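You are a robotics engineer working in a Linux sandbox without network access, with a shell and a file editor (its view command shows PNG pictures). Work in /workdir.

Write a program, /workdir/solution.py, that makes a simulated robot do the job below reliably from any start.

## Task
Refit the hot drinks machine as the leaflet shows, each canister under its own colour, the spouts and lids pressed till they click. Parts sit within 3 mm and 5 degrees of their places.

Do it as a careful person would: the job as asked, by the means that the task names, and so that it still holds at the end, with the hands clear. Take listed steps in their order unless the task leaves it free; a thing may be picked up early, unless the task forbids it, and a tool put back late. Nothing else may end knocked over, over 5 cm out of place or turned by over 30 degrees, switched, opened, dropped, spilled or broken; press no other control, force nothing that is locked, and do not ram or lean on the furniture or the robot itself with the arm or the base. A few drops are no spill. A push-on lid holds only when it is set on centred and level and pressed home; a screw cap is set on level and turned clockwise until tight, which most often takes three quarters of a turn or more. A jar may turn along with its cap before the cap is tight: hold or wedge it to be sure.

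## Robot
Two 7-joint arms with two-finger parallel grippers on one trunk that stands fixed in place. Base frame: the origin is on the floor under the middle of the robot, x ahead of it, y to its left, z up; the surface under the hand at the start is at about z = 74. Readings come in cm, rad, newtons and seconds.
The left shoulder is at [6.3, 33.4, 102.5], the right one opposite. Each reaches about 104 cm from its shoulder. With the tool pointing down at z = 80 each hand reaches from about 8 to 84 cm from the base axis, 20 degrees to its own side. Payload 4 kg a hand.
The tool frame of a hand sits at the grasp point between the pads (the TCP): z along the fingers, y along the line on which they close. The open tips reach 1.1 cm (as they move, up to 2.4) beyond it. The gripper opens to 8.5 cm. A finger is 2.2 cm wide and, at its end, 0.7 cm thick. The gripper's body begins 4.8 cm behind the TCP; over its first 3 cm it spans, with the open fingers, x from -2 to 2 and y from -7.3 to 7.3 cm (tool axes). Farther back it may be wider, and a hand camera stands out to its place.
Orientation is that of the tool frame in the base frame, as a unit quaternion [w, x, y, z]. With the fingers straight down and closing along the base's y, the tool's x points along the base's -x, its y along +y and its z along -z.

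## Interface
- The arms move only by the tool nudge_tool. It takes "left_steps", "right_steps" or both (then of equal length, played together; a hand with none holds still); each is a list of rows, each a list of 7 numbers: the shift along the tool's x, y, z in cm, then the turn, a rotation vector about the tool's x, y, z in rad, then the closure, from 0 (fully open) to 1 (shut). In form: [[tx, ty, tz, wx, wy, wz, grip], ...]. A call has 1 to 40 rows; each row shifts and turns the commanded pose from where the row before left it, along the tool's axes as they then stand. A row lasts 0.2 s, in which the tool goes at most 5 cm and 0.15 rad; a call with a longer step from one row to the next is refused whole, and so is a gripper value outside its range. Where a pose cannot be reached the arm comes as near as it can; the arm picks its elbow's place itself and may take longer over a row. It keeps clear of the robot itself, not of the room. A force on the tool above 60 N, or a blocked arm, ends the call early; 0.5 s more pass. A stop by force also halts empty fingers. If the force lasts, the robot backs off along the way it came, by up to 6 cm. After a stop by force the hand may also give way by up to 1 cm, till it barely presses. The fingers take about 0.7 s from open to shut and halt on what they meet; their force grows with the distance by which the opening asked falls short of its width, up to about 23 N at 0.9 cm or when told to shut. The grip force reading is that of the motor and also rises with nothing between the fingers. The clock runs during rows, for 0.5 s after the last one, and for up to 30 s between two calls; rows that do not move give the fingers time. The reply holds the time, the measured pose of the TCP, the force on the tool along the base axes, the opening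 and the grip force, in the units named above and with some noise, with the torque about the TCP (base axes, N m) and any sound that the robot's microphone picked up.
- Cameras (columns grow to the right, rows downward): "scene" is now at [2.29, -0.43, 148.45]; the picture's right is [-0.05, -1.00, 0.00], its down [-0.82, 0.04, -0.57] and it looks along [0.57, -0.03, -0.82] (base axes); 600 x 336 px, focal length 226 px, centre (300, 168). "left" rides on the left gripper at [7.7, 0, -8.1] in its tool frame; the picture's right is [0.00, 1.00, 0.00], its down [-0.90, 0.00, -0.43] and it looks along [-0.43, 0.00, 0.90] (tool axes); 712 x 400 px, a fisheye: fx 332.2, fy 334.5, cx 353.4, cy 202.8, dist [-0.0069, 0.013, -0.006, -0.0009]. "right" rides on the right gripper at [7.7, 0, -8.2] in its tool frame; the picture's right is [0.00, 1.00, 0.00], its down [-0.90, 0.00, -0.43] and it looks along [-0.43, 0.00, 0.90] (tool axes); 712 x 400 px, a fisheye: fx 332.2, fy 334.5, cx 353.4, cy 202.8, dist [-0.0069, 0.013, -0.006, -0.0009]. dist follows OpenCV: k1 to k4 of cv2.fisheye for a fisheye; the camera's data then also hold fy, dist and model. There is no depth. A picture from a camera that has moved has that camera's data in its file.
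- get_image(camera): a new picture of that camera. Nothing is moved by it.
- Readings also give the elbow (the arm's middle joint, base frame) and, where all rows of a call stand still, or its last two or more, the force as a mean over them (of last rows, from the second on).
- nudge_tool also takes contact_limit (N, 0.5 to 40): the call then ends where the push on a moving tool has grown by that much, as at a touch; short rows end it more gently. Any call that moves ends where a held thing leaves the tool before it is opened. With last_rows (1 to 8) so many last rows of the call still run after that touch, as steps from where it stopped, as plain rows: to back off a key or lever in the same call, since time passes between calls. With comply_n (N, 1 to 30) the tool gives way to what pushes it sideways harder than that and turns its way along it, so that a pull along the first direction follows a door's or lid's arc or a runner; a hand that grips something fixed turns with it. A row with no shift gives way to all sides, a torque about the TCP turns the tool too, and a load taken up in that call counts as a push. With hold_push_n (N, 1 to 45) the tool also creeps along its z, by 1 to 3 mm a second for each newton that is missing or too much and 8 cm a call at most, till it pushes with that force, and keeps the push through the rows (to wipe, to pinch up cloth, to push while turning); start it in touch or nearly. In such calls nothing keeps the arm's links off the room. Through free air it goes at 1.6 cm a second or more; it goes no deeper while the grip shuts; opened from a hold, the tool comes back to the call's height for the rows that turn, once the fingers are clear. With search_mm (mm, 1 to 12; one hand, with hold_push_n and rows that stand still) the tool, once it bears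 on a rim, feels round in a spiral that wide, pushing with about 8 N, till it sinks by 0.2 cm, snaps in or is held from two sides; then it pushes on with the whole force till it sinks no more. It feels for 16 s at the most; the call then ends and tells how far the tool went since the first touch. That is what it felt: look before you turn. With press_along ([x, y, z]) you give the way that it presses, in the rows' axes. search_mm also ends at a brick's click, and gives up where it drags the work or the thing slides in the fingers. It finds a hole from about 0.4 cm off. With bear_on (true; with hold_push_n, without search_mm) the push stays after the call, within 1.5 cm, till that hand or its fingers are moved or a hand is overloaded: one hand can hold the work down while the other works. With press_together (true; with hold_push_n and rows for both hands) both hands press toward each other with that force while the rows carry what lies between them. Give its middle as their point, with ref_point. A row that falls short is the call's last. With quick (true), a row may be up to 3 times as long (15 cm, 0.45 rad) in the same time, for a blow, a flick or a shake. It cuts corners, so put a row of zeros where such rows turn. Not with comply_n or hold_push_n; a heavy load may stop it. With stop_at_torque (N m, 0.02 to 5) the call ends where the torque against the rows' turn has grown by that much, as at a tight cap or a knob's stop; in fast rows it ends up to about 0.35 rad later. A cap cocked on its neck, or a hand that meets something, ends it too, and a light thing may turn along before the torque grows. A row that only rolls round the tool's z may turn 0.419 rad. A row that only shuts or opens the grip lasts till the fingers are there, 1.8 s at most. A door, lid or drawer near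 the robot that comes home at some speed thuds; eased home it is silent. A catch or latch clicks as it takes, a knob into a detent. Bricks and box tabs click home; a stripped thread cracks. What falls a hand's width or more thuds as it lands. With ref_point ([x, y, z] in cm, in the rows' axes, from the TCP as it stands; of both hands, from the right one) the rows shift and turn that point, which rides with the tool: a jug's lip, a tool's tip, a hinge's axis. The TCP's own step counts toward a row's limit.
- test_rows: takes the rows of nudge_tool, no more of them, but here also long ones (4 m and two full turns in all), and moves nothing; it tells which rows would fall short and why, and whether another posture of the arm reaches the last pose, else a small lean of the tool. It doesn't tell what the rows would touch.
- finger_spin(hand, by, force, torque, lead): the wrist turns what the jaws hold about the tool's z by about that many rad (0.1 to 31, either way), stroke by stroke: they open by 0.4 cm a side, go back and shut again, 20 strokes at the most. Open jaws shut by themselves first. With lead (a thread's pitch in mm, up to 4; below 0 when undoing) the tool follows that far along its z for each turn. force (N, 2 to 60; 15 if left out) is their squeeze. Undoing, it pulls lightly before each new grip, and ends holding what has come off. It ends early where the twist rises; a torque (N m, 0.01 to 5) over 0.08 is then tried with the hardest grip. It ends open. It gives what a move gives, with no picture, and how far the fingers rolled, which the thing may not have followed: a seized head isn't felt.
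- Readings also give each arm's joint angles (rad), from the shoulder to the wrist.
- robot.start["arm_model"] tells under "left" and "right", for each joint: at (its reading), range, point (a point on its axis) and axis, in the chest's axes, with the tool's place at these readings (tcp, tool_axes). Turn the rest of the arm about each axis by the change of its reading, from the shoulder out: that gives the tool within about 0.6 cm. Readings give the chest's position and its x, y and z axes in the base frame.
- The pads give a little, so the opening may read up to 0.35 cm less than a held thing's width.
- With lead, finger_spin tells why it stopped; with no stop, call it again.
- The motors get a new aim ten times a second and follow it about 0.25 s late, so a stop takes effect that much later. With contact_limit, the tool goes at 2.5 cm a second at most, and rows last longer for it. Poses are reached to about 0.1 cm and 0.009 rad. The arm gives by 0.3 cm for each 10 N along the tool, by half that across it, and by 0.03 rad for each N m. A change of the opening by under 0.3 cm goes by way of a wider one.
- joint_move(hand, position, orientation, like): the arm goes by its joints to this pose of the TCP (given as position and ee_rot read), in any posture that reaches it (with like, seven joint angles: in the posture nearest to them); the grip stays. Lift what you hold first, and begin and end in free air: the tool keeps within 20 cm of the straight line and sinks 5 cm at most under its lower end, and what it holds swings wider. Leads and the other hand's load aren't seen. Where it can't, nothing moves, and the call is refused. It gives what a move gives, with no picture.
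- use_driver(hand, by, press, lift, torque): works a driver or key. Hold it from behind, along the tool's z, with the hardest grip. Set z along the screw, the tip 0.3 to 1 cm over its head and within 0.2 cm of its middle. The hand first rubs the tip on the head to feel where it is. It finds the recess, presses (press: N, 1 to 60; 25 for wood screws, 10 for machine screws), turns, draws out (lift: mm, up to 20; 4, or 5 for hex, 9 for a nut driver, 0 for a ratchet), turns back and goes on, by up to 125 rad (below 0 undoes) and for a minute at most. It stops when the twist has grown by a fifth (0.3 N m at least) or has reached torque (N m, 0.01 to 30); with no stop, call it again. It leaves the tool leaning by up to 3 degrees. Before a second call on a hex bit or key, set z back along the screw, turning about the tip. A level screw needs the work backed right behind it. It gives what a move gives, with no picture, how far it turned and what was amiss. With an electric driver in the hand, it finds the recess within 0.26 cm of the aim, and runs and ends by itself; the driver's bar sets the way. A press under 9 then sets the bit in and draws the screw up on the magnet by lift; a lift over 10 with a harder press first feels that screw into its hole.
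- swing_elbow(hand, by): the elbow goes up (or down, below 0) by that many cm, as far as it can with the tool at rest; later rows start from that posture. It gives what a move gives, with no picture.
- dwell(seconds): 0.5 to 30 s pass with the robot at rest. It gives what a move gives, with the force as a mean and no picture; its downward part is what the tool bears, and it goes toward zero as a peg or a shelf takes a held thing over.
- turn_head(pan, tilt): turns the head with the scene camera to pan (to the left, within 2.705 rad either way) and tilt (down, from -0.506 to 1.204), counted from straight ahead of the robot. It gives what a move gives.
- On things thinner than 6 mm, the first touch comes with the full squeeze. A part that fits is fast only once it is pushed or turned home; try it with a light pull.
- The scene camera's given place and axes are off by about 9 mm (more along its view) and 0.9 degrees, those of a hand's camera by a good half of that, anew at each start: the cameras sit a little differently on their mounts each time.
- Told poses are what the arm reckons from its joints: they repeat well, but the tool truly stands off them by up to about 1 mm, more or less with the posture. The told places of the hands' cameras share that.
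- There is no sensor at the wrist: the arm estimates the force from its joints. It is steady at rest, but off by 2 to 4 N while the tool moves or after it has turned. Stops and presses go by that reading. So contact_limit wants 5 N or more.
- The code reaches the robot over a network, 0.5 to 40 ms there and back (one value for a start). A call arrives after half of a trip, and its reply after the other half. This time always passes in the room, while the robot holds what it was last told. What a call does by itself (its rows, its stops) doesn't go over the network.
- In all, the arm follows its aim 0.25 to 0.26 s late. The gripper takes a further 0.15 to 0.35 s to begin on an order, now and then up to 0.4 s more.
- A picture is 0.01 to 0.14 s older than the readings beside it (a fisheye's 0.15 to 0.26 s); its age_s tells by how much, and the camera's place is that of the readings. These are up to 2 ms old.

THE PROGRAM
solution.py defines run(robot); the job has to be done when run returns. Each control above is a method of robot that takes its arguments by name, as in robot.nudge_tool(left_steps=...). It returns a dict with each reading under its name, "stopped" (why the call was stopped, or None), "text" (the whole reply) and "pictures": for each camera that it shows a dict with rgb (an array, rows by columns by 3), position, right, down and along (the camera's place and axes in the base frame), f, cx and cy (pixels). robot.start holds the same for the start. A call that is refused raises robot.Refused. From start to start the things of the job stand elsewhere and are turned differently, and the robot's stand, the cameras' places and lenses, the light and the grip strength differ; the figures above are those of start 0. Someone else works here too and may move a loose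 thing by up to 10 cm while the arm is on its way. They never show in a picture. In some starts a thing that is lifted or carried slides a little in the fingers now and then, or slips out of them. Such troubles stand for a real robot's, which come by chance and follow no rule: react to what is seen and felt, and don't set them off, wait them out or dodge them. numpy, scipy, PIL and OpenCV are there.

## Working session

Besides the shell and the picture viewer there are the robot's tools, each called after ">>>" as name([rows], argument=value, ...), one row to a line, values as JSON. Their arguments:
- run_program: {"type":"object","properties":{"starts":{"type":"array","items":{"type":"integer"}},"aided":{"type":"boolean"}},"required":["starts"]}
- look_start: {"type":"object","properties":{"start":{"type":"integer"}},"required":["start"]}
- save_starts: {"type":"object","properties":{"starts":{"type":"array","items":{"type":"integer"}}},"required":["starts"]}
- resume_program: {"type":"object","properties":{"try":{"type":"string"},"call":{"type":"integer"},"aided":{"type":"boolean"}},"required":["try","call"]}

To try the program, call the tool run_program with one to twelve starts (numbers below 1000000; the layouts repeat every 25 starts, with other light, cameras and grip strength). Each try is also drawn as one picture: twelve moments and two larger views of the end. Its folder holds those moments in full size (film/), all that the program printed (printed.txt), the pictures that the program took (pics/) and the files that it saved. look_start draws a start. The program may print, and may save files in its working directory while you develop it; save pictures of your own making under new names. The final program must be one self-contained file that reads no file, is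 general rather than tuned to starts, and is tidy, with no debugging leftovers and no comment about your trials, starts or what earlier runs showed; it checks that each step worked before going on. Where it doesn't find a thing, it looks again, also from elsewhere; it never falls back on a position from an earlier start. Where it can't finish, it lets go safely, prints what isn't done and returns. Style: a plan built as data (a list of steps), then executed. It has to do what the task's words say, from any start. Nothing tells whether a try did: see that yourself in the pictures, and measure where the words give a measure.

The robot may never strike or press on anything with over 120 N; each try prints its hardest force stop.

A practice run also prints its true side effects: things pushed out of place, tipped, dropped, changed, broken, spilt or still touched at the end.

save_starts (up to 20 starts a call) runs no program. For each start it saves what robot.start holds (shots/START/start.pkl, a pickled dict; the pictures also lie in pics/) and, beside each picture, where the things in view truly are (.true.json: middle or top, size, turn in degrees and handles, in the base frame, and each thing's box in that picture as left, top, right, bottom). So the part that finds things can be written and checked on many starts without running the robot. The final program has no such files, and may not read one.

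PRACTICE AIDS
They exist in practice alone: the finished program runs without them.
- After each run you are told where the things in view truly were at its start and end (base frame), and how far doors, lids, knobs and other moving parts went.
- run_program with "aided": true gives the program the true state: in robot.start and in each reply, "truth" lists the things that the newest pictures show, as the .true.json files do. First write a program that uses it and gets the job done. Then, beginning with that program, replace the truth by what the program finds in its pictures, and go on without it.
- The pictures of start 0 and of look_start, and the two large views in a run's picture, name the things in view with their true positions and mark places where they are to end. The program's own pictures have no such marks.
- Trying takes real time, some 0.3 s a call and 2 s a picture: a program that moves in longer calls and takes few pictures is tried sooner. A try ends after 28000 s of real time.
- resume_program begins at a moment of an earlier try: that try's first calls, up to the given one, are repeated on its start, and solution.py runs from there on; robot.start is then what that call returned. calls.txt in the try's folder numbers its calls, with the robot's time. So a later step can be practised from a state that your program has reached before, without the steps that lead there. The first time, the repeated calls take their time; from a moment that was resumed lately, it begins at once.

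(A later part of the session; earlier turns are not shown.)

```bash
cd /workdir; cat src/e_world.py src/f_planner.py src/g_grasps.py
```

```text
# ---------------------------------------------------------------- what stands where

@dataclass(eq=False)
class Part:
    kind: Kind
    pose: np.ndarray = None  # None while it is held or not found
    step: object = None  # the step that it has completed


class World:
    """The machine and the parts as last seen."""

    def __init__(self, hands, kinds):
        self.hands, self.machine, self.sightings = hands, None, []
        self.parts = [Part(kind) for kind in kinds]
        self.worktop = None  # the stretch of the table that is known to bear things

    def other(self, hand):
        return self.hands[1 - self.hands.index(hand)]

    @property
    def loose(self):
        return [part for part in self.parts if part.pose is not None and part.step is None]

    @property
    def table(self):
        return self.machine[2, 3]

    def bodies(self, *without):
        """The machine and the parts that are neither held nor lost, as (solids, pose)."""
        return [(MACHINE, self.machine)] + [(part.kind.solids, part.pose) for part in self.parts
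                                            if part.pose is not None and part not in without]

    def find_machine(self, view):
        chart = Chart([view], (25, 90), (-80, 80), TABLE)
        for _, guess in chart.search(stencil(MACHINE, np.eye(4), ("black",)), np.arange(-42, 43, 6), 4):
            pose, share, count = refine(MACHINE, guess, [view], (1, 1, 1, 0.015, 0.015, 0.05),
                                        ((10, 7, 5), (4, 3, 2, 1.5)))
            if share > 0.65 and count > 80:
                self.machine = shift(*pose[:3, 3]) @ turn("z", yaw_of(pose))
                return True
        return False

    def calibrate(self, view):
        """Adds a sighting of the machine, and finds its pose and the cameras' mounts from all so far."""
        pose, share, count = refine(MACHINE, self.machine, [view], (1, 1, 1, 0.012, 0.012, 0.02),
                                    ((14, 10, 7), (5, 4, 3), (2, 1.5, 1.5)))
        note("calibrate", view.hand, round(share, 2), count, np.round(untwist(inverse(self.machine) @ pose), 3))  # dev
        if share < 0.65 or count < 60:
            return
        centre = shift(2, 0, 12)
        self.sightings.append((view, inverse(view.pose) @ pose @ centre))

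        def unpack(values):
            return shift(*values[:3]) @ turn("z", values[3]), dict(zip(HANDS, values[4:].reshape(2, 6)))

        def misfit(values):
            machine, mounts = unpack(values)
            errors = [untwist(inverse(machine @ centre) @ seen.told @ twist(mounts[seen.hand]) @ local)
                      / np.repeat([0.06, 0.003], 3) / max(1, np.linalg.norm(local[:3, 3]) / 30)
                      for seen, local in self.sightings]
            return np.r_[np.concatenate(errors), values[4:] / np.tile([0.5, 0.5, 0.9, 0.01, 0.01, 0.01], 2),
                         (values[2] - TABLE) / 0.3]

        first = np.r_[self.machine[:3, 3], yaw_of(self.machine), np.concatenate([hand.mount for hand in self.hands])]
        self.machine, mounts = unpack(optimize.least_squares(misfit, first, loss="soft_l1", f_scale=2, x_scale="jac").x)
        for hand in self.hands:
            hand.mount = mounts[hand.name]

    def correct(self, views):
        """Gives earlier views the mounts as now known."""
        for view in views:
            view.pose = view.told @ twist(self.hands[HANDS.index(view.hand)].mount)

    def has_room(self, kind, pose, *without):
        """Whether a part could be there without lying in another thing."""
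        nests = [part for part in self.parts if {part.kind, kind} == {SPOUT, HOLDER}]
        others = self.bodies(*without, *nests)
        return (clearance(carried(kind.balls, pose), others)[0] > -0.5
                and all(apart(pose, other)[0] > 1.5 for _, other in others[1:]))

    def settle(self, kind, pose, views, *without):
        """The pose, near the given one, of a part that rests on something level; with its support."""
        spreads = (0.6, 0.6, 0.3 * (kind is SPOUT), 0, 0, 0.12 * (len(kind.yaws(pose)) > 1))
        guesses = [pose, pose @ turn("z", 180)] if kind in (TEA, COFFEE) else [pose]
        fits = [refine(kind.solids, guess, views, spreads, ((8, 6), (4, 3, 2, 1.5)), self.bodies(*without))
                for guess in guesses]
        return max(fits, key=lambda found: found[1] + 0.02 * (found is fits[0]))

    def find_parts(self, parts, views, middle, reach):
        """Looks for the parts on the table within reach (x, y) of the middle, and notes where they are."""
        for _ in range(2):
            missing = [part for part in parts if part.pose is None]
            if not missing:
                return
            chart = Chart(views, *np.c_[middle[:2] - reach, middle[:2] + reach], self.table, self.bodies())
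            found = []
            for kind in dict.fromkeys(part.kind for part in missing):
                for rest in kind.rests:
                    peaks = chart.search(stencil(kind.solids, rest, kind.paints), kind.yaws(rest), 12)
                    guesses = [pose @ rest for score, pose in peaks
                               if score > 0.22 and self.has_room(kind, pose @ rest)]
                    found += [(kind, *self.settle(kind, guess, views)) for guess in guesses[:5]]
            for kind, pose, share, count in sorted(found, key=lambda fit: -fit[2]):
                part = next((part for part in missing if part.kind is kind and part.pose is None), None)
                if part and share > 0.62 + 4 / max(count, 1) and self.has_room(kind, pose):
                    part.pose = pose
                    note("found", kind.name, np.round(pose[:3, 3], 2), round(yaw_of(pose)), round(pose[2, 2], 1), round(share, 2), count)  # dev
            if all(part.pose is None for part in missing):
                return
# ---------------------------------------------------------------- ways through the room

class Pilot:
    """Finds viewpoints and free ways for the hands."""

    def __init__(self, world):
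        self.world = world

    def obstacles(self, *without):
        unseen = [(UNSEEN, self.world.machine)] if self.world.worktop is None else []
        return [(ROOM, self.world.machine), *self.world.bodies(*without), *unseen]

    def arm_is_clear(self, hand, postures, poses, obstacles, now=False):
        """Whether the links stay off the room, and the arm off its own foot and the other arm (now, or parked)."""
        other = self.world.other(hand)
        rest = other.joints if now else other.parked
        links = hand.arm.links(postures)
        ours = np.concatenate([links[:, 7:], carried(HAND_BULK, poses)], 1)
        theirs = np.r_[other.arm.links(rest)[0], carried(HAND_BULK, other.arm.forward(rest)[0])[0]]
        for moving, still in ((ours[:, 13:], links[0, :7]), (ours, theirs)):
            gaps = np.linalg.norm(moving[:, :, None, :3] - still[:, :3], axis=-1) - moving[..., 3:] - still[:, 3]
            if gaps.min() < (1 if now else 2):
                return False
        return clearance(links[:, 7:], obstacles).min() > 0.5

    def detours(self, start, goal):
        """Corners of ways between two places that rise, cross (in front of the machine if need be) and sink."""
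        machine, table = self.world.machine, self.world.table
        a, b = start[:3, 3], goal[:3, 3]
        top = max(a[2], b[2])
        ways = [(0 if min(a[2], b[2]) > table + 16 or np.linalg.norm(a - b) < 9 else 45, [])]
        for level in {max(top, table + height) for height in (18, 25, 33, 41, 49, 56)}:
            ends = apply(inverse(machine), [a, b])
            middles = [[ends.mean(0)]] + [[(min(x, ends[k, 0]), ends[k, 1], 0) for k in which]
                                          for x in (-3, -15) for which in ((0,), (1,), (0, 1))]
            for middle, rise, sink in itertools.product(middles, (1, 0.3, 0), (1, 0.3, 0)):
                corners = [(*a[:2], a[2] + rise * (level - a[2])),
                           *[(*point[:2], level) for point in apply(machine, middle)],
                           (*b[:2], b[2] + sink * (level - b[2]))]
                low = [(1 - share) * max(0, table + 18 - end[2]) for share, end in ((rise, a), (sink, b))]
                ways.append((1.5 * sum(low), corners))
        found = {}
        for penalty, corners in ways:
            points = np.array([a, *corners, b])
            legs = np.linalg.norm(np.diff(points, axis=0), axis=1)
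            corners = points[1:-1][(legs[:-1] > 0.5) & (np.linalg.norm(points[1:-1] - b, axis=1) > 0.5)]
            found.setdefault(corners.round().tobytes(), (penalty + legs.sum(), corners))
        return [corners for _, corners in sorted(found.values(), key=lambda way: way[0])]

    def routes(self, hand, start, joints, goal, balls, obstacles, now=False):
        """Free ways from start to goal, each with the posture in which it ends."""
        roll = hand.arm.roll(start, joints) - wrap(hand.arm.bearing(goal) - hand.arm.bearing(start))
        spins = wrap(heading_of(goal) - heading_of(start)) + np.array([-360, 0, 360])
        spins = sorted(spins[abs(roll + spins) < 215], key=lambda spin: abs(spin) + 15 * max(0, abs(roll + spin) - 175))
        ends = clearance(carried(balls, [start, goal]), obstacles)
        ways = self.detours(start, goal)
        for wanted in (2.5, 1.0):
            failures = dict.fromkeys(spins, 0)
            for corners, spin in itertools.product(ways, spins):
                if failures[spin] > 5:
                    continue
                poses = sweep(start, goal, corners, spin)
                if not hand.arm.within_reach(poses).all():
                    continue
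                away = np.linalg.norm(poses[:, None, :3, 3] - [start[:3, 3], goal[:3, 3]], axis=-1)
                needed = np.minimum(wanted, (ends + 0.2 * np.maximum(0, away - 5)).min(1)) - 0.15
                if all((clearance(carried(balls, poses[part]), obstacles, wanted) >= needed[part]).all()
                       for part in (np.s_[2::4], np.s_[::4], np.s_[1::2])):
                    postures = hand.arm.track(poses, joints)
                    if postures is not None and self.arm_is_clear(hand, postures, poses, obstacles, now):
                        yield poses, postures[-1]
                    failures[spin] += 1

    def better_posture(self, hand, balls, obstacles):
        """The posture with the elbow up, if the arm has wandered far from it and has room to go back."""
        (best,), (reached,) = hand.arm.guess(hand.pose, hand.joints)
        if reached and abs(hand.joints[2]) > abs(best[2]) + 0.5:
            postures = np.linspace(hand.joints, best, 12)
            poses = hand.arm.forward(postures)[0]
            gaps = clearance(carried(balls, poses), obstacles)
            if gaps.min() > 2 and self.arm_is_clear(hand, postures, poses, obstacles, now=True):
                return best
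        return None

    def reachable(self, hand, poses, obstacles):
        """Which of the poses the arm can take, clear of everything."""
        poses = np.array(poses)
        postures, good = hand.arm.guess(poses)
        for k in np.flatnonzero(good):
            good[k] = self.arm_is_clear(hand, postures[k:k + 1], poses[k:k + 1], obstacles[:2])
        return good

    def viewpoints(self, hand, eye, target, heading):
        """Poses that show the target, those closest to the wished-for eye and heading first."""
        inward = unit(np.r_[hand.arm.points[1, :2] - eye[:2], 0])
        wishes = []
        for pull, rise, swing, lean in itertools.product((0, 8, 16, 26, 38), (0, 10), (0, -25, 25), (-20, 0, 20, 40)):
            pose = shift(*eye + pull * inward + (0, 0, rise)) @ pointing(heading + swing, lean) @ shift(*-CAMERA)
            x, y, z = apply(inverse(pose), target) - CAMERA
            off_centre = np.hypot((np.degrees(np.arctan2(-x, z)) - 20) / 14, np.degrees(np.arctan2(y, z)) / 24)
            if off_centre < 2:
                wishes.append((pull / 10 + rise / 8 + abs(swing) / 25 + abs(lean) / 60 + off_centre ** 2, pose))
        poses = np.array([pose for _, pose in sorted(wishes, key=lambda wish: wish[0])]).reshape(-1, 4, 4)
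        obstacles = self.obstacles()
        for batch in np.array_split(poses, len(poses) // 12 + 1) if len(poses) else ():
            free = clearance(carried(hand_balls(WIDEST), batch), obstacles) > 2.5
            yield from batch[free & self.reachable(hand, batch, obstacles)]
# ---------------------------------------------------------------- grasps and moves

LEANS = (0, 8, 16, 24, 32, 38, 44, 50, 58, 70, 90, 110, 122, 135, 148, 164, 180)
BITES = (2.0, 1.4, 1.05, 0.75, 0.5, 0.25, 0.0)  # how far the fingertips reach past the point between the pads
LIFT = ((0, 0, 6), (0, 0, 1.5))
HOVER = 7.0


@dataclass(eq=False)
class Grasp:
    tool: np.ndarray  # the TCP in the part's frame
    point: tuple  # the point between the pads
    width: float
    cost: float = 0.0


@dataclass(eq=False)
class Stance:
    """A hand at a part that stands somewhere."""

    hand: Hand
    grasp: Grasp
    tool: np.ndarray
    way: np.ndarray  # poses of the tool by which the part comes in, the outermost first
    opening: float  # of the jaws when they come or go
    joints: np.ndarray  # at the outermost pose
    cost: float

    @property
    def part(self):
        return self.tool @ inverse(self.grasp.tool)


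@dataclass(eq=False)
class Move:
    part: Part
    pick: Stance
    place: Stance
    final: bool = True

    @property
    def cost(self):
        return self.pick.cost + self.place.cost + self.pick.grasp.cost


@functools.lru_cache(maxsize=None)
def grasps(kind):
    """All the ways to hold a part of that kind."""
    found = []
    for grip in kind.grips:
        (low, high), options = grip.heights, []
        face = np.array([(x, 0, z) for x in np.linspace(-1, 1, 21) * grip.half_length for z in np.arange(low, high, 0.05)])
        for lean, bite in itertools.product(sorted({wrap(way * lean) for lean in LEANS for way in (1, -1)}), BITES):
            level = high - 0.5 if abs(lean) <= 90 else low + 0.3
            tips = shift(0, 0, level) @ pointing(0, lean) @ shift(0, 0, bite)
            across, _, along = apply(inverse(tips), face).T
            covered = face[(abs(across) < 1.1) & (along < 0), 2]
            cover = np.ptp(covered) if len(covered) else 0
            cost = grip.dislike + 2 * max(0, 1.5 - cover) ** 2 + 0.2 * (BITES[0] - bite)
            for flip in ((0, 180) if kind.folds == 1 or grip.x else (0,)) if cover > 0.5 else ():
                tool = shift(grip.x) @ turn("z", grip.heading + flip) @ tips @ shift(0, 0, -fingertip(grip.width))
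                options.append(Grasp(tool, (grip.x, 0, level), grip.width, cost))
        gaps = clearance(carried(hand_balls(round(grip.width + 0.7, 1)), [grasp.tool for grasp in options]),
                         [(kind.solids, np.eye(4))])
        found += [grasp for grasp, gap in zip(options, gaps) if gap > 0.16]
    return found


def lean_cost(pose, grasp):
    lean = np.degrees(np.arccos(np.clip(-(pose @ grasp.tool)[2, 2], -1, 1)))
    return lean / 60 + (lean / 50) ** 4 if lean < 72 else np.inf


def posture_cost(arm, joints):
    """Dislike of joints near their ends, a stretched elbow and a straight wrist."""
    slack = np.minimum(joints - arm.low, arm.high - joints).min(-1)
    return (4 * np.maximum(0, 0.3 - slack) + 3 * np.maximum(0, 0.7 - joints[..., 3])
            + 3 * np.maximum(0, 0.35 - abs(joints[..., 5])) + 0.3 * abs(joints[..., 2]))


class Planner(Pilot):
    """Chooses which hand takes which part how, and where to."""

    def __init__(self, world):
        super().__init__(world)
        self.failures, self.known = [], {}

    def ease(self, kind, grasp, tools, way, obstacles):
        """For each pose of the hand at a part: the dislike of how tight it is there, and how wide to open."""
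        width, offsets = round(grasp.width, 1), np.array([shift(*offset) for offset in way])
        costs, openings = np.full(len(tools), np.inf), np.zeros(len(tools))
        shut = hand_balls(width)
        for k in np.flatnonzero(clearance(carried(shut[::6], tools), obstacles, 0.2) > 0.1):
            path = np.concatenate([offsets, (offsets[:-1] + offsets[1:]) / 2, [np.eye(4)]]) @ tools[k]
            if clearance(carried(shut, path), obstacles, 0.2).min() < 0.1:
                continue
            back = tools[k] @ np.array([shift(0, 0, -depth) for depth in (0, 1.5, 3.5, HOVER)])
            for play, dislike in ((2.0, 0), (1.1, 0.4)) if width else ((0, 0),):
                balls = hand_balls(round(min(width + play, WIDEST), 1))
                bulk = clearance(carried(balls[balls[:, 3] > 0], back), obstacles, 1.2).min()
                pads = clearance(carried(balls[balls[:, 3] == 0], back), obstacles, 0.5).min()
                own = clearance(carried(balls, grasp.tool), [(kind.solids, np.eye(4))], 0.3)[0] if play > 1.5 else 1
                cost = dislike + 1.2 * (1.2 - bulk) + 1.5 * (0.5 - pads)
                if min(bulk, pads, own) > 0.15 and cost < costs[k]:
                    costs[k], openings[k] = cost, width + play
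                    if cost < 0.4:
                        break
        return costs, openings

    def stances(self, kind, pose, grasp, way, obstacles, hands):
        """For each of the hands that can hold the part so at that pose, its best stance."""
        way = np.array(way, float) @ self.world.machine[:3, :3].T
        tools = pose @ kind.symmetries @ grasp.tool
        tools = tools[(tools[:, 2, 2] < -0.3) & np.any([hand.arm.within_reach(tools) for hand in hands], 0)]
        costs, openings = self.ease(kind, grasp, tools, way, obstacles)
        tools, openings, costs = (values[np.isfinite(costs)] for values in (tools, openings, costs))
        costs = costs + [lean_cost(tool @ inverse(grasp.tool), grasp) + abs(heading_of(tool)) / 400 for tool in tools]
        best = {}
        for hand in hands if len(tools) else ():
            poses = np.stack([shift(*way[0]) @ tools, tools, tools @ shift(0, 0, -HOVER)], 1)
            joints, reached = hand.arm.guess(poses)
            joints, reached = joints.reshape(-1, 3, 7), reached.reshape(-1, 3)
            total = costs + posture_cost(hand.arm, joints).max(1) + np.maximum(0, -hand.arm.side * tools[:, 1, 3]) / 60
            total += [sum(1.5 for name, tool in self.failures if name == hand.name
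                          and np.all(np.array(apart(tool, each)) < (1.5, 12))) for each in tools]
            good = reached.all(1) & (np.ptp(joints, axis=1).max(1) < 1.2)
            for k in sorted(np.flatnonzero(good), key=total.__getitem__):
                if self.arm_is_clear(hand, joints[k], poses[k], obstacles):
                    best[hand] = Stance(hand, grasp, tools[k], np.array([shift(*offset) for offset in way]) @ tools[k],
                                        openings[k], joints[k, 0], total[k])
                    break
        return best

    def stances_of(self, part, pose, way, grasp):
        """The stances at a part as if it stood at the pose, remembered while one plan is made."""
        key = part, pose.tobytes(), grasp, way
            self.known[key] = self.stances(part.kind, pose, grasp, way, self.obstacles(part), self.world.hands)

    def transfer(self, part, start, way_out, goal, way_in, limit=9.0):
        """The best move of a part from the start to the goal in one grasp, if one costs less than the limit."""
        kind, best, blocked = part.kind, None, 0
        floors = {grasp: grasp.cost + sum(min(lean_cost(pose @ symmetry, grasp) for symmetry in kind.symmetries[::3])
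                                          for pose in (start, goal)) for grasp in grasps(kind)}
        ends = [(start, way_out), (goal, way_in)]
        known, new = ends if start is part.pose else ends[::-1]
        for grasp in sorted(floors, key=floors.get):
            if floors[grasp] + 0.9 > limit or blocked > 3:
                break
            for hand, first in self.stances_of(part, *known, grasp).items():
                second = first.cost + grasp.cost < limit and self.stances_of(part, *new, grasp).get(hand)
                move = second and (Move(part, first, second) if start is part.pose else Move(part, second, first))
                if move and move.cost < limit:
                    balls = np.r_[hand_balls(round(grasp.width, 1)), carried(kind.balls, inverse(grasp.tool))[0]]
                    if next(self.routes(hand, move.pick.way[0], move.pick.joints, move.place.way[0], balls,
                                        self.obstacles(part)), None):
                        best, limit = move, move.cost - 0.15
                    else:
                        blocked += 1
        return best

    def spots(self, part, near, shunned=()):
        """Poses at which the part could be put down with room around it, the handiest first."""
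        world, kind = self.world, part.kind
        grid = apply(world.machine, np.c_[np.mgrid[-24:24:2.5, -50:50:2.5].reshape(2, -1).T, np.zeros(800)])
        grid = grid[(grid[:, :2] @ world.worktop[:, :2].T + world.worktop[:, 2]).max(1) < -1]
        for point in shunned:
            grid = grid[np.linalg.norm(grid[:, :2] - point[:2], axis=1) > 17]
        columns = np.dstack([grid[:, None] + [(0, 0, 0.2), (0, 0, 1.5), (0, 0, 11.5)], np.zeros((len(grid), 3))])
        room = clearance(columns, world.bodies(part) + [(ROOM[1:], world.machine)], 20)
        room -= np.hypot(*kind.balls[:, :2].T).max()
        costs = np.linalg.norm(grid[:, :2] - near[:2], axis=1) / 20 + np.maximum(0, 7 - room) / 1.5
        chosen = []
        for k in np.argsort(costs):
            if room[k] > 1 and len(chosen) < 6 and all(np.linalg.norm(grid[k] - spot) > 9 for spot in chosen):
                chosen.append(grid[k])
                for rest in kind.rests[:2]:
                    for yaw in kind.yaws(rest)[::6]:
                        yield shift(*grid[k]) @ turn("z", yaw + yaw_of(world.machine)) @ rest

    def put_aside(self, part, way_out, step=None, shunned=()):
        """The best move of a part to a free spot; given a step, to one from which it can be fitted."""
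        world, options = self.world, []
        near = (part.pose[:3, 3] + world.machine[:3, 3]) / 2 - (10, 0, 0) if step else part.pose[:3, 3]
        for spot in self.spots(part, near, shunned):
            first = self.transfer(part, part.pose, way_out, spot, LIFT)
            second = first and step and self.transfer(part, spot, LIFT, step.goal(world), step.way)
            if first and (second or not step):
                first.final = False
                options.append((first.cost + (second.cost if second else 0), first))
                if len(options) == 4:
                    break
        return min(options, key=lambda option: option[0], default=(np.inf, None))

    def can_hold(self, part, pose, way, without=()):
        """Whether the part has room at the pose, and some hand can hold it there."""
        others = [(other.kind.solids, other.pose) for other in self.world.loose if other not in (part, *without)]
        if pose is not part.pose:
            path = [pose @ shift(*offset) for offset in (*way, (0, 0, 0))]
            if clearance(carried(part.kind.balls, path), others).min() < 0.2:
                return False
        return any(self.stances(part.kind, pose, grasp, way, self.obstacles(part, *without), self.world.hands)
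                   for grasp in sorted(grasps(part.kind), key=lambda grasp: lean_cost(pose, grasp) + grasp.cost))

    def is_free(self, part, tool, opening):
        """Whether the open hand can go to that pose at a part without meeting anything else."""
        path = tool @ np.array([shift(0, 0, -depth) for depth in (0, 1.5, 3.5)])
        return clearance(carried(hand_balls(round(min(opening, WIDEST), 1)), path), self.obstacles(part)).min() > -0.05

    def is_hemmed_in(self, hand):
        return clearance(carried(hand.balls(), hand.pose), self.obstacles())[0] < 1

    def restance(self, hand, pose, way):
        """The stance at which the hand sets down its load as it holds it now."""
        return self.stances(hand.load.kind, pose, hand.grasp, way, self.obstacles(), [hand]).get(hand)

    def pusher(self, part, step):
        """The stance at which shut fingers have pushed a part home by its front."""
        front, options = part.kind.balls[:, 0].min(), []
        way = ((-step.slides - 3.5, 0, 5), (-step.slides - 2, 0, 0.3), (-step.slides - 1.2, 0, 0))
        for lean in (20, 28, 36, 44):
            tips = shift(front - 1.1 * np.cos(np.radians(lean)), 0, 1.5) @ pointing(0, lean)
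            push = Grasp(tips @ shift(0, 0, -fingertip(0)), (front, 0, 1.5), 0)
            options += self.stances(part.kind, step.home(self.world), push, way, self.obstacles(part), self.world.hands).values()
        if not options:
            raise Trouble(f"no way to push the {part.kind.name} home")
        return min(options, key=lambda stance: stance.cost)

    def plan(self, parts, step):
        """The next move toward a step: a part to its seat, to a better place first, or a neighbour out of the way."""
        world, goal, self.known = self.world, step.goal(self.world), {}
        ways = {part: step.way if apart(part.pose, goal)[0] < 4 else LIFT for part in parts}
        free = [part for part in parts if self.can_hold(part, goal, step.way)
                and self.can_hold(part, part.pose, ways[part])]
        direct = [self.transfer(part, part.pose, ways[part], goal, step.way) for part in free]
        options = [(move.cost, move) for move in direct if move]
        if all(cost > 5.5 for cost, _ in options):
            options += [self.put_aside(part, ways[part], step) for part in free]
        cost, move = min(options, key=lambda option: option[0], default=(np.inf, None))
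        if move:
            return move
        for part, (pose, way) in ((part, end) for part in parts for end in ((goal, step.way), (part.pose, ways[part]))):
            others = sorted((other for other in world.loose if other is not part and other.kind.grips),
                            key=lambda other: clearance(carried(part.kind.balls, pose), [(other.kind.solids, other.pose)], 30))
            count = next((count for count in range(4) if self.can_hold(part, pose, way, others[:count])), 0)
            if count:
                cost, move = self.put_aside(others[count - 1], LIFT, shunned=(goal[:3, 3], part.pose[:3, 3]))
                if move:
                    return move
        raise Trouble(f"no way to take the {step.kind.name} to its place")
```

```bash
cd /workdir; cat src/h_job.py src/i_plan.py
```

```text
# ---------------------------------------------------------------- doing the job

# Where each hand looks first: eye and target in the machine's frame, and heading; mirrored for the right hand.
SURVEY = [((-16, 24, 40), (-2, 22, 0), 0), ((-19, 3, 29), (0, 0, 11), 0), ((-14, -15, 24), (0, 0, 14), 55),
          ((2, 5, 48), (5, 17, 0), 90), ((22, 25, 44), (10, 22, 0), 180)]
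# Where they look for what is still missing.
SECOND_LOOK = [((28, 27, 36), (31, 12, 0), -90), ((8, 22, 30), (12, 16, 0), -90), ((-20, 0, 26), (-8, 0, 0), 0),
               ((-8, 34, 34), (-2, 36, 0), 0), ((12, 34, 34), (22, 34, 0), 0)]
DOWN = np.array([0, 0, -1.0])


class Job:
    """Carries out the plan's steps, checking each."""

    def __init__(self, robot, plan):
        self.robot = robot
        self.hands = [Hand(robot, name) for name in HANDS]
        self.world = World(self.hands, [HOLDER] + [step.kind for step in plan])
        self.planner = Planner(self.world)

    # ------------------------------------------------------------ getting about

    def travel(self, hand, goal):
        """Takes the hand to the goal along a free way; False if there is none."""
        planner, balls = self.planner, hand.balls()
        posture = planner.better_posture(hand, balls, planner.obstacles())
        if posture is not None:
            note("posture", hand.joints, posture)  # dev
            hand.take_posture(posture)
        routes = planner.routes(hand, hand.pose, hand.joints, goal, balls, planner.obstacles(), now=True)
        for poses, _ in itertools.islice(routes, 4):
            if hand.can_follow(poses):
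                stopped = hand.follow(poses, 3)
                note("travel", hand.name, len(poses), np.round(apart(hand.pose, goal), 2), stopped)  # dev
                if stopped:
                    raise Trouble(stopped)
                return True
            note("cannot follow")  # dev
        return False

    def reach(self, stance, goal):
        if not self.travel(stance.hand, goal) or apart(stance.hand.pose, goal)[0] > 1.5:
            self.planner.failures.append((stance.hand.name, stance.tool))
            raise Trouble(f"no free way for the {stance.hand.name} hand")

    def park(self, hand):
        spot = hand.parking
        if np.linalg.norm(hand.pose[:3, 3] - spot[:3, 3]) > 5:
            roll = np.clip(hand.arm.roll(hand.pose, hand.joints), -150, 150)
            for share in (1, 0.6, 0):
                if self.travel(hand, spot @ pointing(hand.arm.bearing(spot) + share * roll - 180)):
                    return
            raise Trouble(f"no free way for the {hand.name} hand")

    def back_off(self, hand):
        hand.follow([hand.pose @ shift(0, 0, -depth) for depth in (0.5, 1.1, 2, 3.5, 5.3, HOVER)])

    # ------------------------------------------------------------ looking

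    def look(self, hand, eye, target, heading):
        self.park(self.world.other(hand))
        for pose in itertools.islice(self.planner.viewpoints(hand, eye, target, heading), 3):
            if self.travel(hand, pose):
                return hand.view()
        return None

    def tour(self, stations):
        """The views from the stations, first with one hand and then, mirrored, with the other."""
        for hand in self.hands:
            mirror, machine = np.array([1, hand.arm.side, 1]), self.world.machine
            for eye, target, heading in stations:
                view = self.look(hand, *apply(machine, mirror * [eye, target]), yaw_of(machine) + heading * hand.arm.side)
                if view:
                    yield view

    def find_machine(self):
        views = [hand.view(self.robot.start) for hand in self.hands]
        for hand, (heading, lean) in itertools.product(self.hands, ((0, 20), (-30, 10), (30, 10), (0, 35))):
            if any(self.world.find_machine(view) for view in views):
                return views
            hand.follow(sweep(hand.pose, shift(*hand.pose[:3, 3]) @ pointing(heading, lean)))
            views = [hand.view()]
        raise Trouble("the machine is nowhere to be seen")

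    def survey(self):
        world, views = self.world, []
        for view in itertools.chain(self.find_machine(), self.tour(SURVEY)):
            views.append(view)
            world.calibrate(view)
        world.correct(views)
        note("machine", world.machine[:3, 3], yaw_of(world.machine), [hand.mount for hand in self.hands])  # dev
        self.search(world.parts, views)
        corners = [part.pose[:2, 3] for part in world.loose] + list(apply(world.machine, MACHINE[0].corners)[:, :2])
        world.worktop = ConvexHull(corners).equations

    def search(self, parts, views=()):
        """Finds the parts that are missing anywhere on the table, looking from more places if need be."""
        world, views = self.world, list(views)
        more = self.tour(SECOND_LOOK if views else [SURVEY[0], SURVEY[3], SURVEY[4], *SECOND_LOOK])
        while True:
            world.find_parts(parts, views, apply(world.machine, (8, -3, 0)), (36, 52))
            if all(part.pose is not None or not part.kind.grips for part in parts):
                return
            new = list(itertools.islice(more, 2))
            if not new:
                return
            views += new

    def observe(self, hand, target):
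        """Takes a picture, finds the target's exact place in it and follows up parts that have been moved."""
        world, view = self.world, hand.view()
        for part in sorted(world.loose, key=lambda part: part is not target):
            before = part.pose
            pose, share, count = world.settle(part.kind, before, [view], part)
            if part is target:  # dev
                note("observe", part.kind.name, round(share, 2), count, np.round(untwist(inverse(before) @ pose), 2), truth(part.kind, pose))  # dev
            if share > 0.55 and (part is target or apart(before, pose)[0] > 1):
                part.pose = pose
            elif share < 0.4 and count > 40 or part is target:
                part.pose = None
                world.find_parts([part], [view], before[:3, 3], (18, 18))
                note("moved?", part.kind.name, round(share, 2), count, np.round(before[:3, 3], 1), part.pose is not None)  # dev
                if part.pose is None and part is not target:
                    part.pose = before

    def register(self, hand):
        """A picture whose place is corrected by the machine's edges in it."""
        world, view = self.world, hand.view()
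        seen, share, count = refine(MACHINE, world.machine, [view], (0.1, 0.1, 0.1, 0.004, 0.004, 0.004),
                                    ((5, 3, 2, 1.5),), world.bodies()[1:] + hand.carrying(), view.pose)
        fix = world.machine @ inverse(seen) if share > 0.5 and count > 40 else np.eye(4)
        note("register", round(share, 2), count, np.round(untwist(inverse(shift(*hand.pose[:3, 3])) @ fix @ shift(*hand.pose[:3, 3])), 3))  # dev
        view.pose, view.tool = fix @ view.pose, fix @ view.tool
        return view

    def check_load(self, hand, view):
        """Finds how the part sits in the fingers now; True if it has slid."""
        kind, grasp = hand.load.kind, hand.grasp
        expected = view.tool @ inverse(grasp.tool)
        frame = shift(*apply(expected, grasp.point))
        frame[:3, :3] = view.tool[:3, :3]
        firm, loose = (refine(kind.solids, expected, [view], spreads, widths, self.world.bodies(), frame)
                       for spreads, widths in (((0.04, 0.06, 0.04, 0.01, 0.015, 0.015), ((5, 3, 2, 1.5),)),
                                               ((0.5, 0.1, 0.5, 0.04, 0.15, 0.06), ((22, 16, 11), (8, 5, 3), (2, 1.5)))))
        slid = loose[1] > firm[1] + 0.08
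        pose, share, count = loose if slid else firm
        note("load", kind.name, count, "firm %.2f" % firm[1], np.round(untwist(inverse(frame) @ firm[0] @ inverse(expected) @ frame), 2), "loose %.2f" % loose[1], np.round(untwist(inverse(frame) @ loose[0] @ inverse(expected) @ frame), 2), truth(kind, pose))  # dev
        if share < 0.4:
            raise Trouble(f"the {kind.name} isn't in the fingers as it should be")
        hand.grasp = Grasp(inverse(pose) @ view.tool, grasp.point, grasp.width)
        return slid and np.any(np.array(apart(expected, pose)) > (0.4, 4))

    # ------------------------------------------------------------ handling

    def pick_up(self, part, stance):
        world, hand, grasp = self.world, stance.hand, stance.grasp
        hold = inverse(part.pose) @ stance.tool
        self.park(world.other(hand))
        hand.set_jaws(stance.opening)
        self.reach(stance, stance.tool @ shift(0, 0, -HOVER))
        self.observe(hand, part)
        if part.pose is None or np.any(np.array(apart(part.pose @ hold, stance.tool)) > (1.0, 8)):
            raise Trouble(f"the {part.kind.name} has been moved")
        tool = part.pose @ hold
        if not self.planner.is_free(part, tool, stance.opening):
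            raise Trouble(f"no room for the fingers at the {part.kind.name}")
        if hand.glide(tool, [apply(tool, (0, 0, -3.5))]):
            self.planner.failures.append((hand.name, tool))
            raise Trouble(f"the fingers met something at the {part.kind.name}")
        pose, share, count = world.settle(part.kind, part.pose, [hand.view()], part)
        note("close", round(share, 2), count, np.round(untwist(inverse(part.pose) @ pose), 2), truth(part.kind, pose))  # dev
        if share < 0.35 or apart(pose, part.pose)[0] > 0.6:
            raise Trouble(f"the {part.kind.name} has been moved")
        hand.set_jaws(0)
        note("grip", hand.name, part.kind.name, hand.opening, hand.force)  # dev
        if abs(hand.opening - grasp.width) > 0.45:
            raise Trouble(f"the fingers missed the {part.kind.name}")
        view, pose = hand.view(), tool @ inverse(grasp.tool)
        frame = shift(*apply(pose, grasp.point)) @ turn("z", heading_of(tool))
        pose, share, count = refine(part.kind.solids, pose, [view], (0.1, 0.2, 0, 0, 0, 0.04 * (len(part.kind.yaws(pose)) > 1)),
                                    ((10, 6), (4, 3, 2, 1.5)), world.bodies(part), frame)
        note("held", round(share, 2), count, np.round(untwist(inverse(frame) @ pose @ grasp.tool @ inverse(tool) @ frame), 2), truth(part.kind, pose))  # dev
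        hand.load, hand.grasp, part.pose = part, Grasp(inverse(pose) @ hand.pose, grasp.point, grasp.width), None
        way = stance.way[::-1] @ inverse(stance.tool) @ hand.pose
        stopped = hand.glide(way[-1], way[:-1, :3, 3], limit=12)
        if stopped:
            raise Trouble(stopped)

    def aim(self, hand, step, goal):
        """Looks at the held part and its seat; returns the tool's pose at which it sits there."""
        world, view = self.world, self.register(hand)
        if self.check_load(hand, view):
            raise Slid
        base = next((part for part in world.parts if step and part.step and part.kind is step.onto
                     and abs(part.step.seat[1] - step.seat[1]) < 1), None)
        if base:
            held = [(hand.load.kind.solids, view.tool @ inverse(hand.grasp.tool))]
            pose, share, count = refine(base.kind.solids, base.pose, [view], (0.05, 0.1, 0, 0, 0, 0.01 * bool(base.kind.folds)),
                                        ((5, 3, 2, 1.5),), world.bodies(base) + held)
            note("base", base.kind.name, round(share, 2), count, np.round(pose[:3, 3] - base.pose[:3, 3], 2), truth(base.kind, pose))  # dev
            base.pose = pose if share > 0.5 else base.pose
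            goal = base.pose @ inverse(base.step.home(world)) @ goal
        return hand.pose @ inverse(view.tool) @ goal @ hand.grasp.tool

    def tuck_in(self, hand, tool, step):
        """Dips a corner of a flat part into its frame, feels for the two walls there and levels it against each.

        Returns the tool's pose at the seat as it was felt."""
        home = step.home(self.world)
        corner, tool = home @ shift(*step.corner), home @ inverse(step.goal(self.world)) @ tool
        offset, roll, pitch = np.array([-0.35, -0.35, 0.3]), -3.0, step.tip[1]

        def pose():
            return corner @ shift(*offset) @ turn("x", roll) @ turn("y", pitch) @ inverse(corner) @ tool

        hand.glide(pose(), stride=0.3)
        for axis in (1, 0):
            start = hand.pose
            hand.glide(shift(*1.0 * corner[:3, axis]) @ start, stride=0.1, limit=6)
            offset[axis] += (hand.pose[:3, 3] - start[:3, 3]) @ corner[:3, axis] - 0.03
            roll, pitch = 0, pitch * axis
            hand.glide(pose(), stride=0.2)
            note("tuck", np.round(offset, 2), np.round(hand.pose[:3, 3] - pose()[:3, 3], 2), hand.force)  # dev
        offset[2] = 0
        return pose()

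    def set_in(self, hand, stance, step):
        """From just over the seat, lowers the part and presses it home; True if it got there."""
        raised = shift(*stance.way[-1, :3, 3] - stance.tool[:3, 3])
        tool = self.aim(hand, step, stance.part)
        for _ in range(3):
            if hand.glide(raised @ tool):
                return False
            last, tool = tool, self.aim(hand, step, stance.part)
            note("aim", np.round(tool[:3, 3] - stance.tool[:3, 3], 2), np.round(apart(last, tool), 2))  # dev
            if apart(last, tool)[0] < 0.2:
                break
        hand.clicked = False
        if step.corner:
            tool = self.tuck_in(hand, tool, step)
        hand.glide(shift(0, 0, -0.6) @ tool, [(*tool[:2, 3], hand.pose[2, 3] - 0.1)], 0.2, 6)
        note("touch", np.round(hand.pose[:3, 3] - tool[:3, 3], 2), hand.force, hand.clicked)  # dev
        if hand.pose[2, 3] - tool[2, 3] > 0.25 and not (hand.clicked or step.corner):
            hand.feel(10, DOWN, search_mm=3)
            note("felt", np.round(hand.pose[:3, 3] - tool[:3, 3], 2), hand.force, hand.clicked)  # dev
        if step.clicks:
            hand.glide(shift(0, 0, -1.0) @ hand.pose, (), 0.1, 14)
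            note("press", np.round(hand.pose[:3, 3] - tool[:3, 3], 2), hand.force, hand.clicked)  # dev
        if hand.clicked if step.clicks else hand.pose[2, 3] - tool[2, 3] < 0.25:
            return True
        hand.glide(raised @ tool, limit=15)
        return False

    def let_go(self, hand, opening, pose):
        """Opens the fingers, leaving the part at about that pose, and draws the hand back."""
        part = hand.load
        hand.set_jaws(opening)
        part.pose, hand.load = pose, None
        self.back_off(hand)

    def deliver(self, move, step):
        """Takes the held part to its place; True if that is the step's seat and it went in."""
        hand, part, stance = move.pick.hand, move.part, move.place
        for _ in range(5):
            try:
                self.reach(stance, stance.way[0] @ inverse(stance.grasp.tool) @ hand.grasp.tool)
                if not move.final:
                    if self.check_load(hand, hand.view()):
                        raise Slid
                    break
                for pose in stance.way[1:-1]:
                    hand.glide(pose @ inverse(stance.grasp.tool) @ hand.grasp.tool)
                if self.set_in(hand, stance, step):
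                    self.let_go(hand, stance.opening, step.home(self.world) @ shift(-step.slides))
                    return True
            except Slid:
                note("slid")  # dev
            hand.glide(stance.way[0] @ inverse(stance.grasp.tool) @ hand.grasp.tool, stance.way[:0:-1, :3, 3], limit=12)
            stance = self.planner.restance(hand, stance.part, step.way if move.final else LIFT)
            if stance is None:
                raise Trouble(f"the {part.kind.name} can't be set down as it is held")
        else:
            raise Trouble(f"the {part.kind.name} doesn't go in")
        self.put_down(hand, stance)
        return False

    def put_down(self, hand, stance):
        tool = stance.part @ hand.grasp.tool
        hand.glide(shift(0, 0, 1) @ tool)
        hand.glide(shift(0, 0, -0.7) @ tool, (), 0.2, 5)
        part = hand.load
        self.let_go(hand, stance.opening, part.kind.rested(stance.part, self.world.table))
        self.observe(hand, part)

    def push_home(self, part, step):
        world = self.world
        stance = self.planner.pusher(part, step)
        hand = stance.hand
        self.park(world.other(hand))
        hand.set_jaws(0)
        self.reach(stance, stance.way[0])
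        hand.glide(stance.way[-1], stance.way[1:-1, :3, 3])
        forward = world.machine[:3, 0]
        hand.glide(shift(*0.8 * forward) @ stance.tool, (), 0.3, 8)
        note("pushed", np.round(hand.pose[:3, 3] - stance.tool[:3, 3], 2), hand.force)  # dev
        part.pose = step.home(world)
        hand.glide(shift(*-1.5 * forward) @ hand.pose)
        hand.set_jaws(WIDEST)
        self.back_off(hand)
        return hand

    def inspect(self, hand, part, step):
        """Looks at a part that should be in its seat, and notes whether it is."""
        world, view = self.world, self.register(hand)
        kind, others = part.kind, world.bodies(part)
        level = refine(kind.solids, part.pose, [view], (0.3, 0.3, 0, 0, 0, 0.04 * bool(kind.folds)), ((12, 8, 5), (3, 2, 1.5)), others)
        free = refine(kind.solids, level[0], [view], (0.4, 0.4, 0.4, 0.1, 0.1, 0.04 * bool(kind.folds)), ((12, 8, 5), (3, 2, 1.5)), others)
        part.pose, share, count = free if free[1] > level[1] + 0.15 else level
        distance, angle = kind.misfit(part.pose, step.home(world))
        note("inspect", kind.name, count, "level %.2f" % level[1], np.round(untwist(inverse(step.home(world)) @ level[0]), 2), "free %.2f" % free[1], np.round(untwist(inverse(step.home(world)) @ free[0]), 2), truth(kind, part.pose))  # dev
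        if share < 0.4:
            part.pose = None
        elif distance < 0.33 and angle < 4.5:
            part.step = step

    def still_holds(self, hand):
        hand.follow([], 2)
        try:
            return hand.opening > hand.grasp.width - 0.6 and self.check_load(hand, hand.view()) is not None
        except Trouble:
            return hand.opening > 0.6

    def unload(self, hand):
        """Puts what the hand holds on a free spot of the table; looks for it if it has fallen."""
        part = hand.load
        for spot in itertools.islice(self.planner.spots(part, hand.pose[:3, 3]), 40):
            if not self.still_holds(hand):
                break
            stance = self.planner.restance(hand, spot, LIFT)
            try:
                if stance and self.travel(hand, stance.way[0]):
                    self.put_down(hand, stance)
                    return
            except Trouble as trouble:
                print(f"{part.kind.name}: {trouble}")
        else:
            hand.glide(shift(0, 0, self.world.table - hand.pose[2, 3]) @ hand.pose, limit=6)
        self.let_go(hand, hand.opening + 1.5, None)
        self.observe(hand, None)
        self.world.find_parts([part], [hand.view()], hand.pose[:3, 3], (25, 25))

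    def recover(self):
        """After a trouble: sets down what a hand still holds, and draws the fingers back."""
        for hand in self.hands:
            if hand.load:
                self.unload(hand)
            if self.planner.is_hemmed_in(hand):
                hand.set_jaws(min(WIDEST, hand.opening + 1.2))
                self.back_off(hand)

    def fit(self, step):
        world = self.world
        calls = []  # dev
        for _ in range(10):
            parts = [part for part in world.parts if part.kind is step.kind and part.step is None]
            try:
                if all(part.pose is None for part in parts):
                    self.search(parts)
                parts = [part for part in parts if part.pose is not None]
                if not parts:
                    return False
                part = parts[0]
                if step.slides and step.is_under_way(world, part.pose):
                    self.inspect(self.push_home(part, step), part, step)
                else:
                    snapshot(self)  # dev
                    move = self.planner.plan(parts, step)
                    part = move.part
                    note("move", part.kind.name, move.pick.hand.name, move.final, "%.1f" % move.cost, *["%d/%d" % (heading_of(s.tool), np.degrees(np.arctan2(-s.tool[2, 0], -s.tool[2, 2]))) for s in (move.pick, move.place)], move.pick.grasp.width, move.pick.opening, move.place.opening)  # dev
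                    self.pick_up(part, move.pick)
                    if self.deliver(move, step):
                        self.inspect(move.pick.hand, part, step)
            except Trouble as trouble:
                print(f"{step.kind.name}: {trouble}")
                note("TROUBLE", trouble)  # dev
                snapshot(self)  # dev
                self.recover()
            if any(part.step is step for part in world.parts):
                return True
            if (calls := calls + [len(RECORDER.log)])[-3:] == calls[-1:] * 3: return False  # dev
        return False
# ---------------------------------------------------------------- the plan

@dataclass(frozen=True)
class Step:
    """One part to its seat, as the leaflet shows. Places are in the machine's frame."""

    kind: Kind
    seat: tuple
    way: tuple  # the offsets by which it comes in; the last is just over the seat
    onto: Kind = None  # the part that takes it
    clicks: bool = False
    slides: float = 0.0  # how far in front of its seat it is set down, to be pushed home
    tip: tuple = (0, 0)  # how much it is raised and tipped forward as it comes in
    corner: tuple = None  # the corner with which it goes in first

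    def home(self, world):
        return world.machine @ shift(*self.seat)

    def goal(self, world):
        """Where the hand brings it."""
        return self.home(world) @ shift(-self.slides, 0, self.tip[0]) @ turn("y", self.tip[1])

    def is_under_way(self, world, pose):
        """Whether a part at that pose stands in line with the seat, so that a push takes it home."""
        x = apply(inverse(self.home(world)), pose[:3, 3])[0]
        distance, angle = self.kind.misfit(pose, self.home(world) @ shift(x))
        return -self.slides - 1.5 < x < 1 and distance < 0.7 and angle < 6


def from_above(height):
    return (0, 0, height + 4), (0, 0, height)


LANES = (LANE, -LANE)
PLAN = [Step(TRAY, (-2.1, 0, 1.2), ((-1.5, 0, 6), (-0.3, 0, 1.7)), slides=3.5, tip=(0.17, -8)),
        Step(GRILLE, (-2.1, 0, 3.1), ((-6.5, 0, 3.0), (-3, 0, 1.1), (-0.35, 0, 0.9)), tip=(0.6, 5),
             corner=(3.6, 7.6, 0)),
        *(Step(SPOUT, (0, y, 9.6), from_above(3.8), clicks=True) for y in LANES),
        *(Step(FUNNEL, (0, y, 13.4), from_above(2.0), onto=SPOUT) for y in LANES),
        *(Step(TRAP, (0, y, 17.2), from_above(1.8), onto=FUNNEL) for y in LANES),
        Step(TEA, (10.15, LANE, 19.6), from_above(2.0)),
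        Step(COFFEE, (10.15, -LANE, 19.6), from_above(2.0)),
        *(Step(CHUTE, (0, y, 18.3), from_above(2.8), onto=TRAP) for y in LANES),
        Step(LID, (10.15, LANE, 29.5), from_above(1.8), onto=TEA, clicks=True),
        Step(LID, (10.15, -LANE, 29.5), from_above(1.8), onto=COFFEE, clicks=True)]


def run(robot):
    job = Job(robot, PLAN)
    job.survey()
    for step in PLAN:
        if not job.fit(step):
            print("not done:", step.kind.name)
            break
    for hand in job.hands:
        job.park(hand)
```

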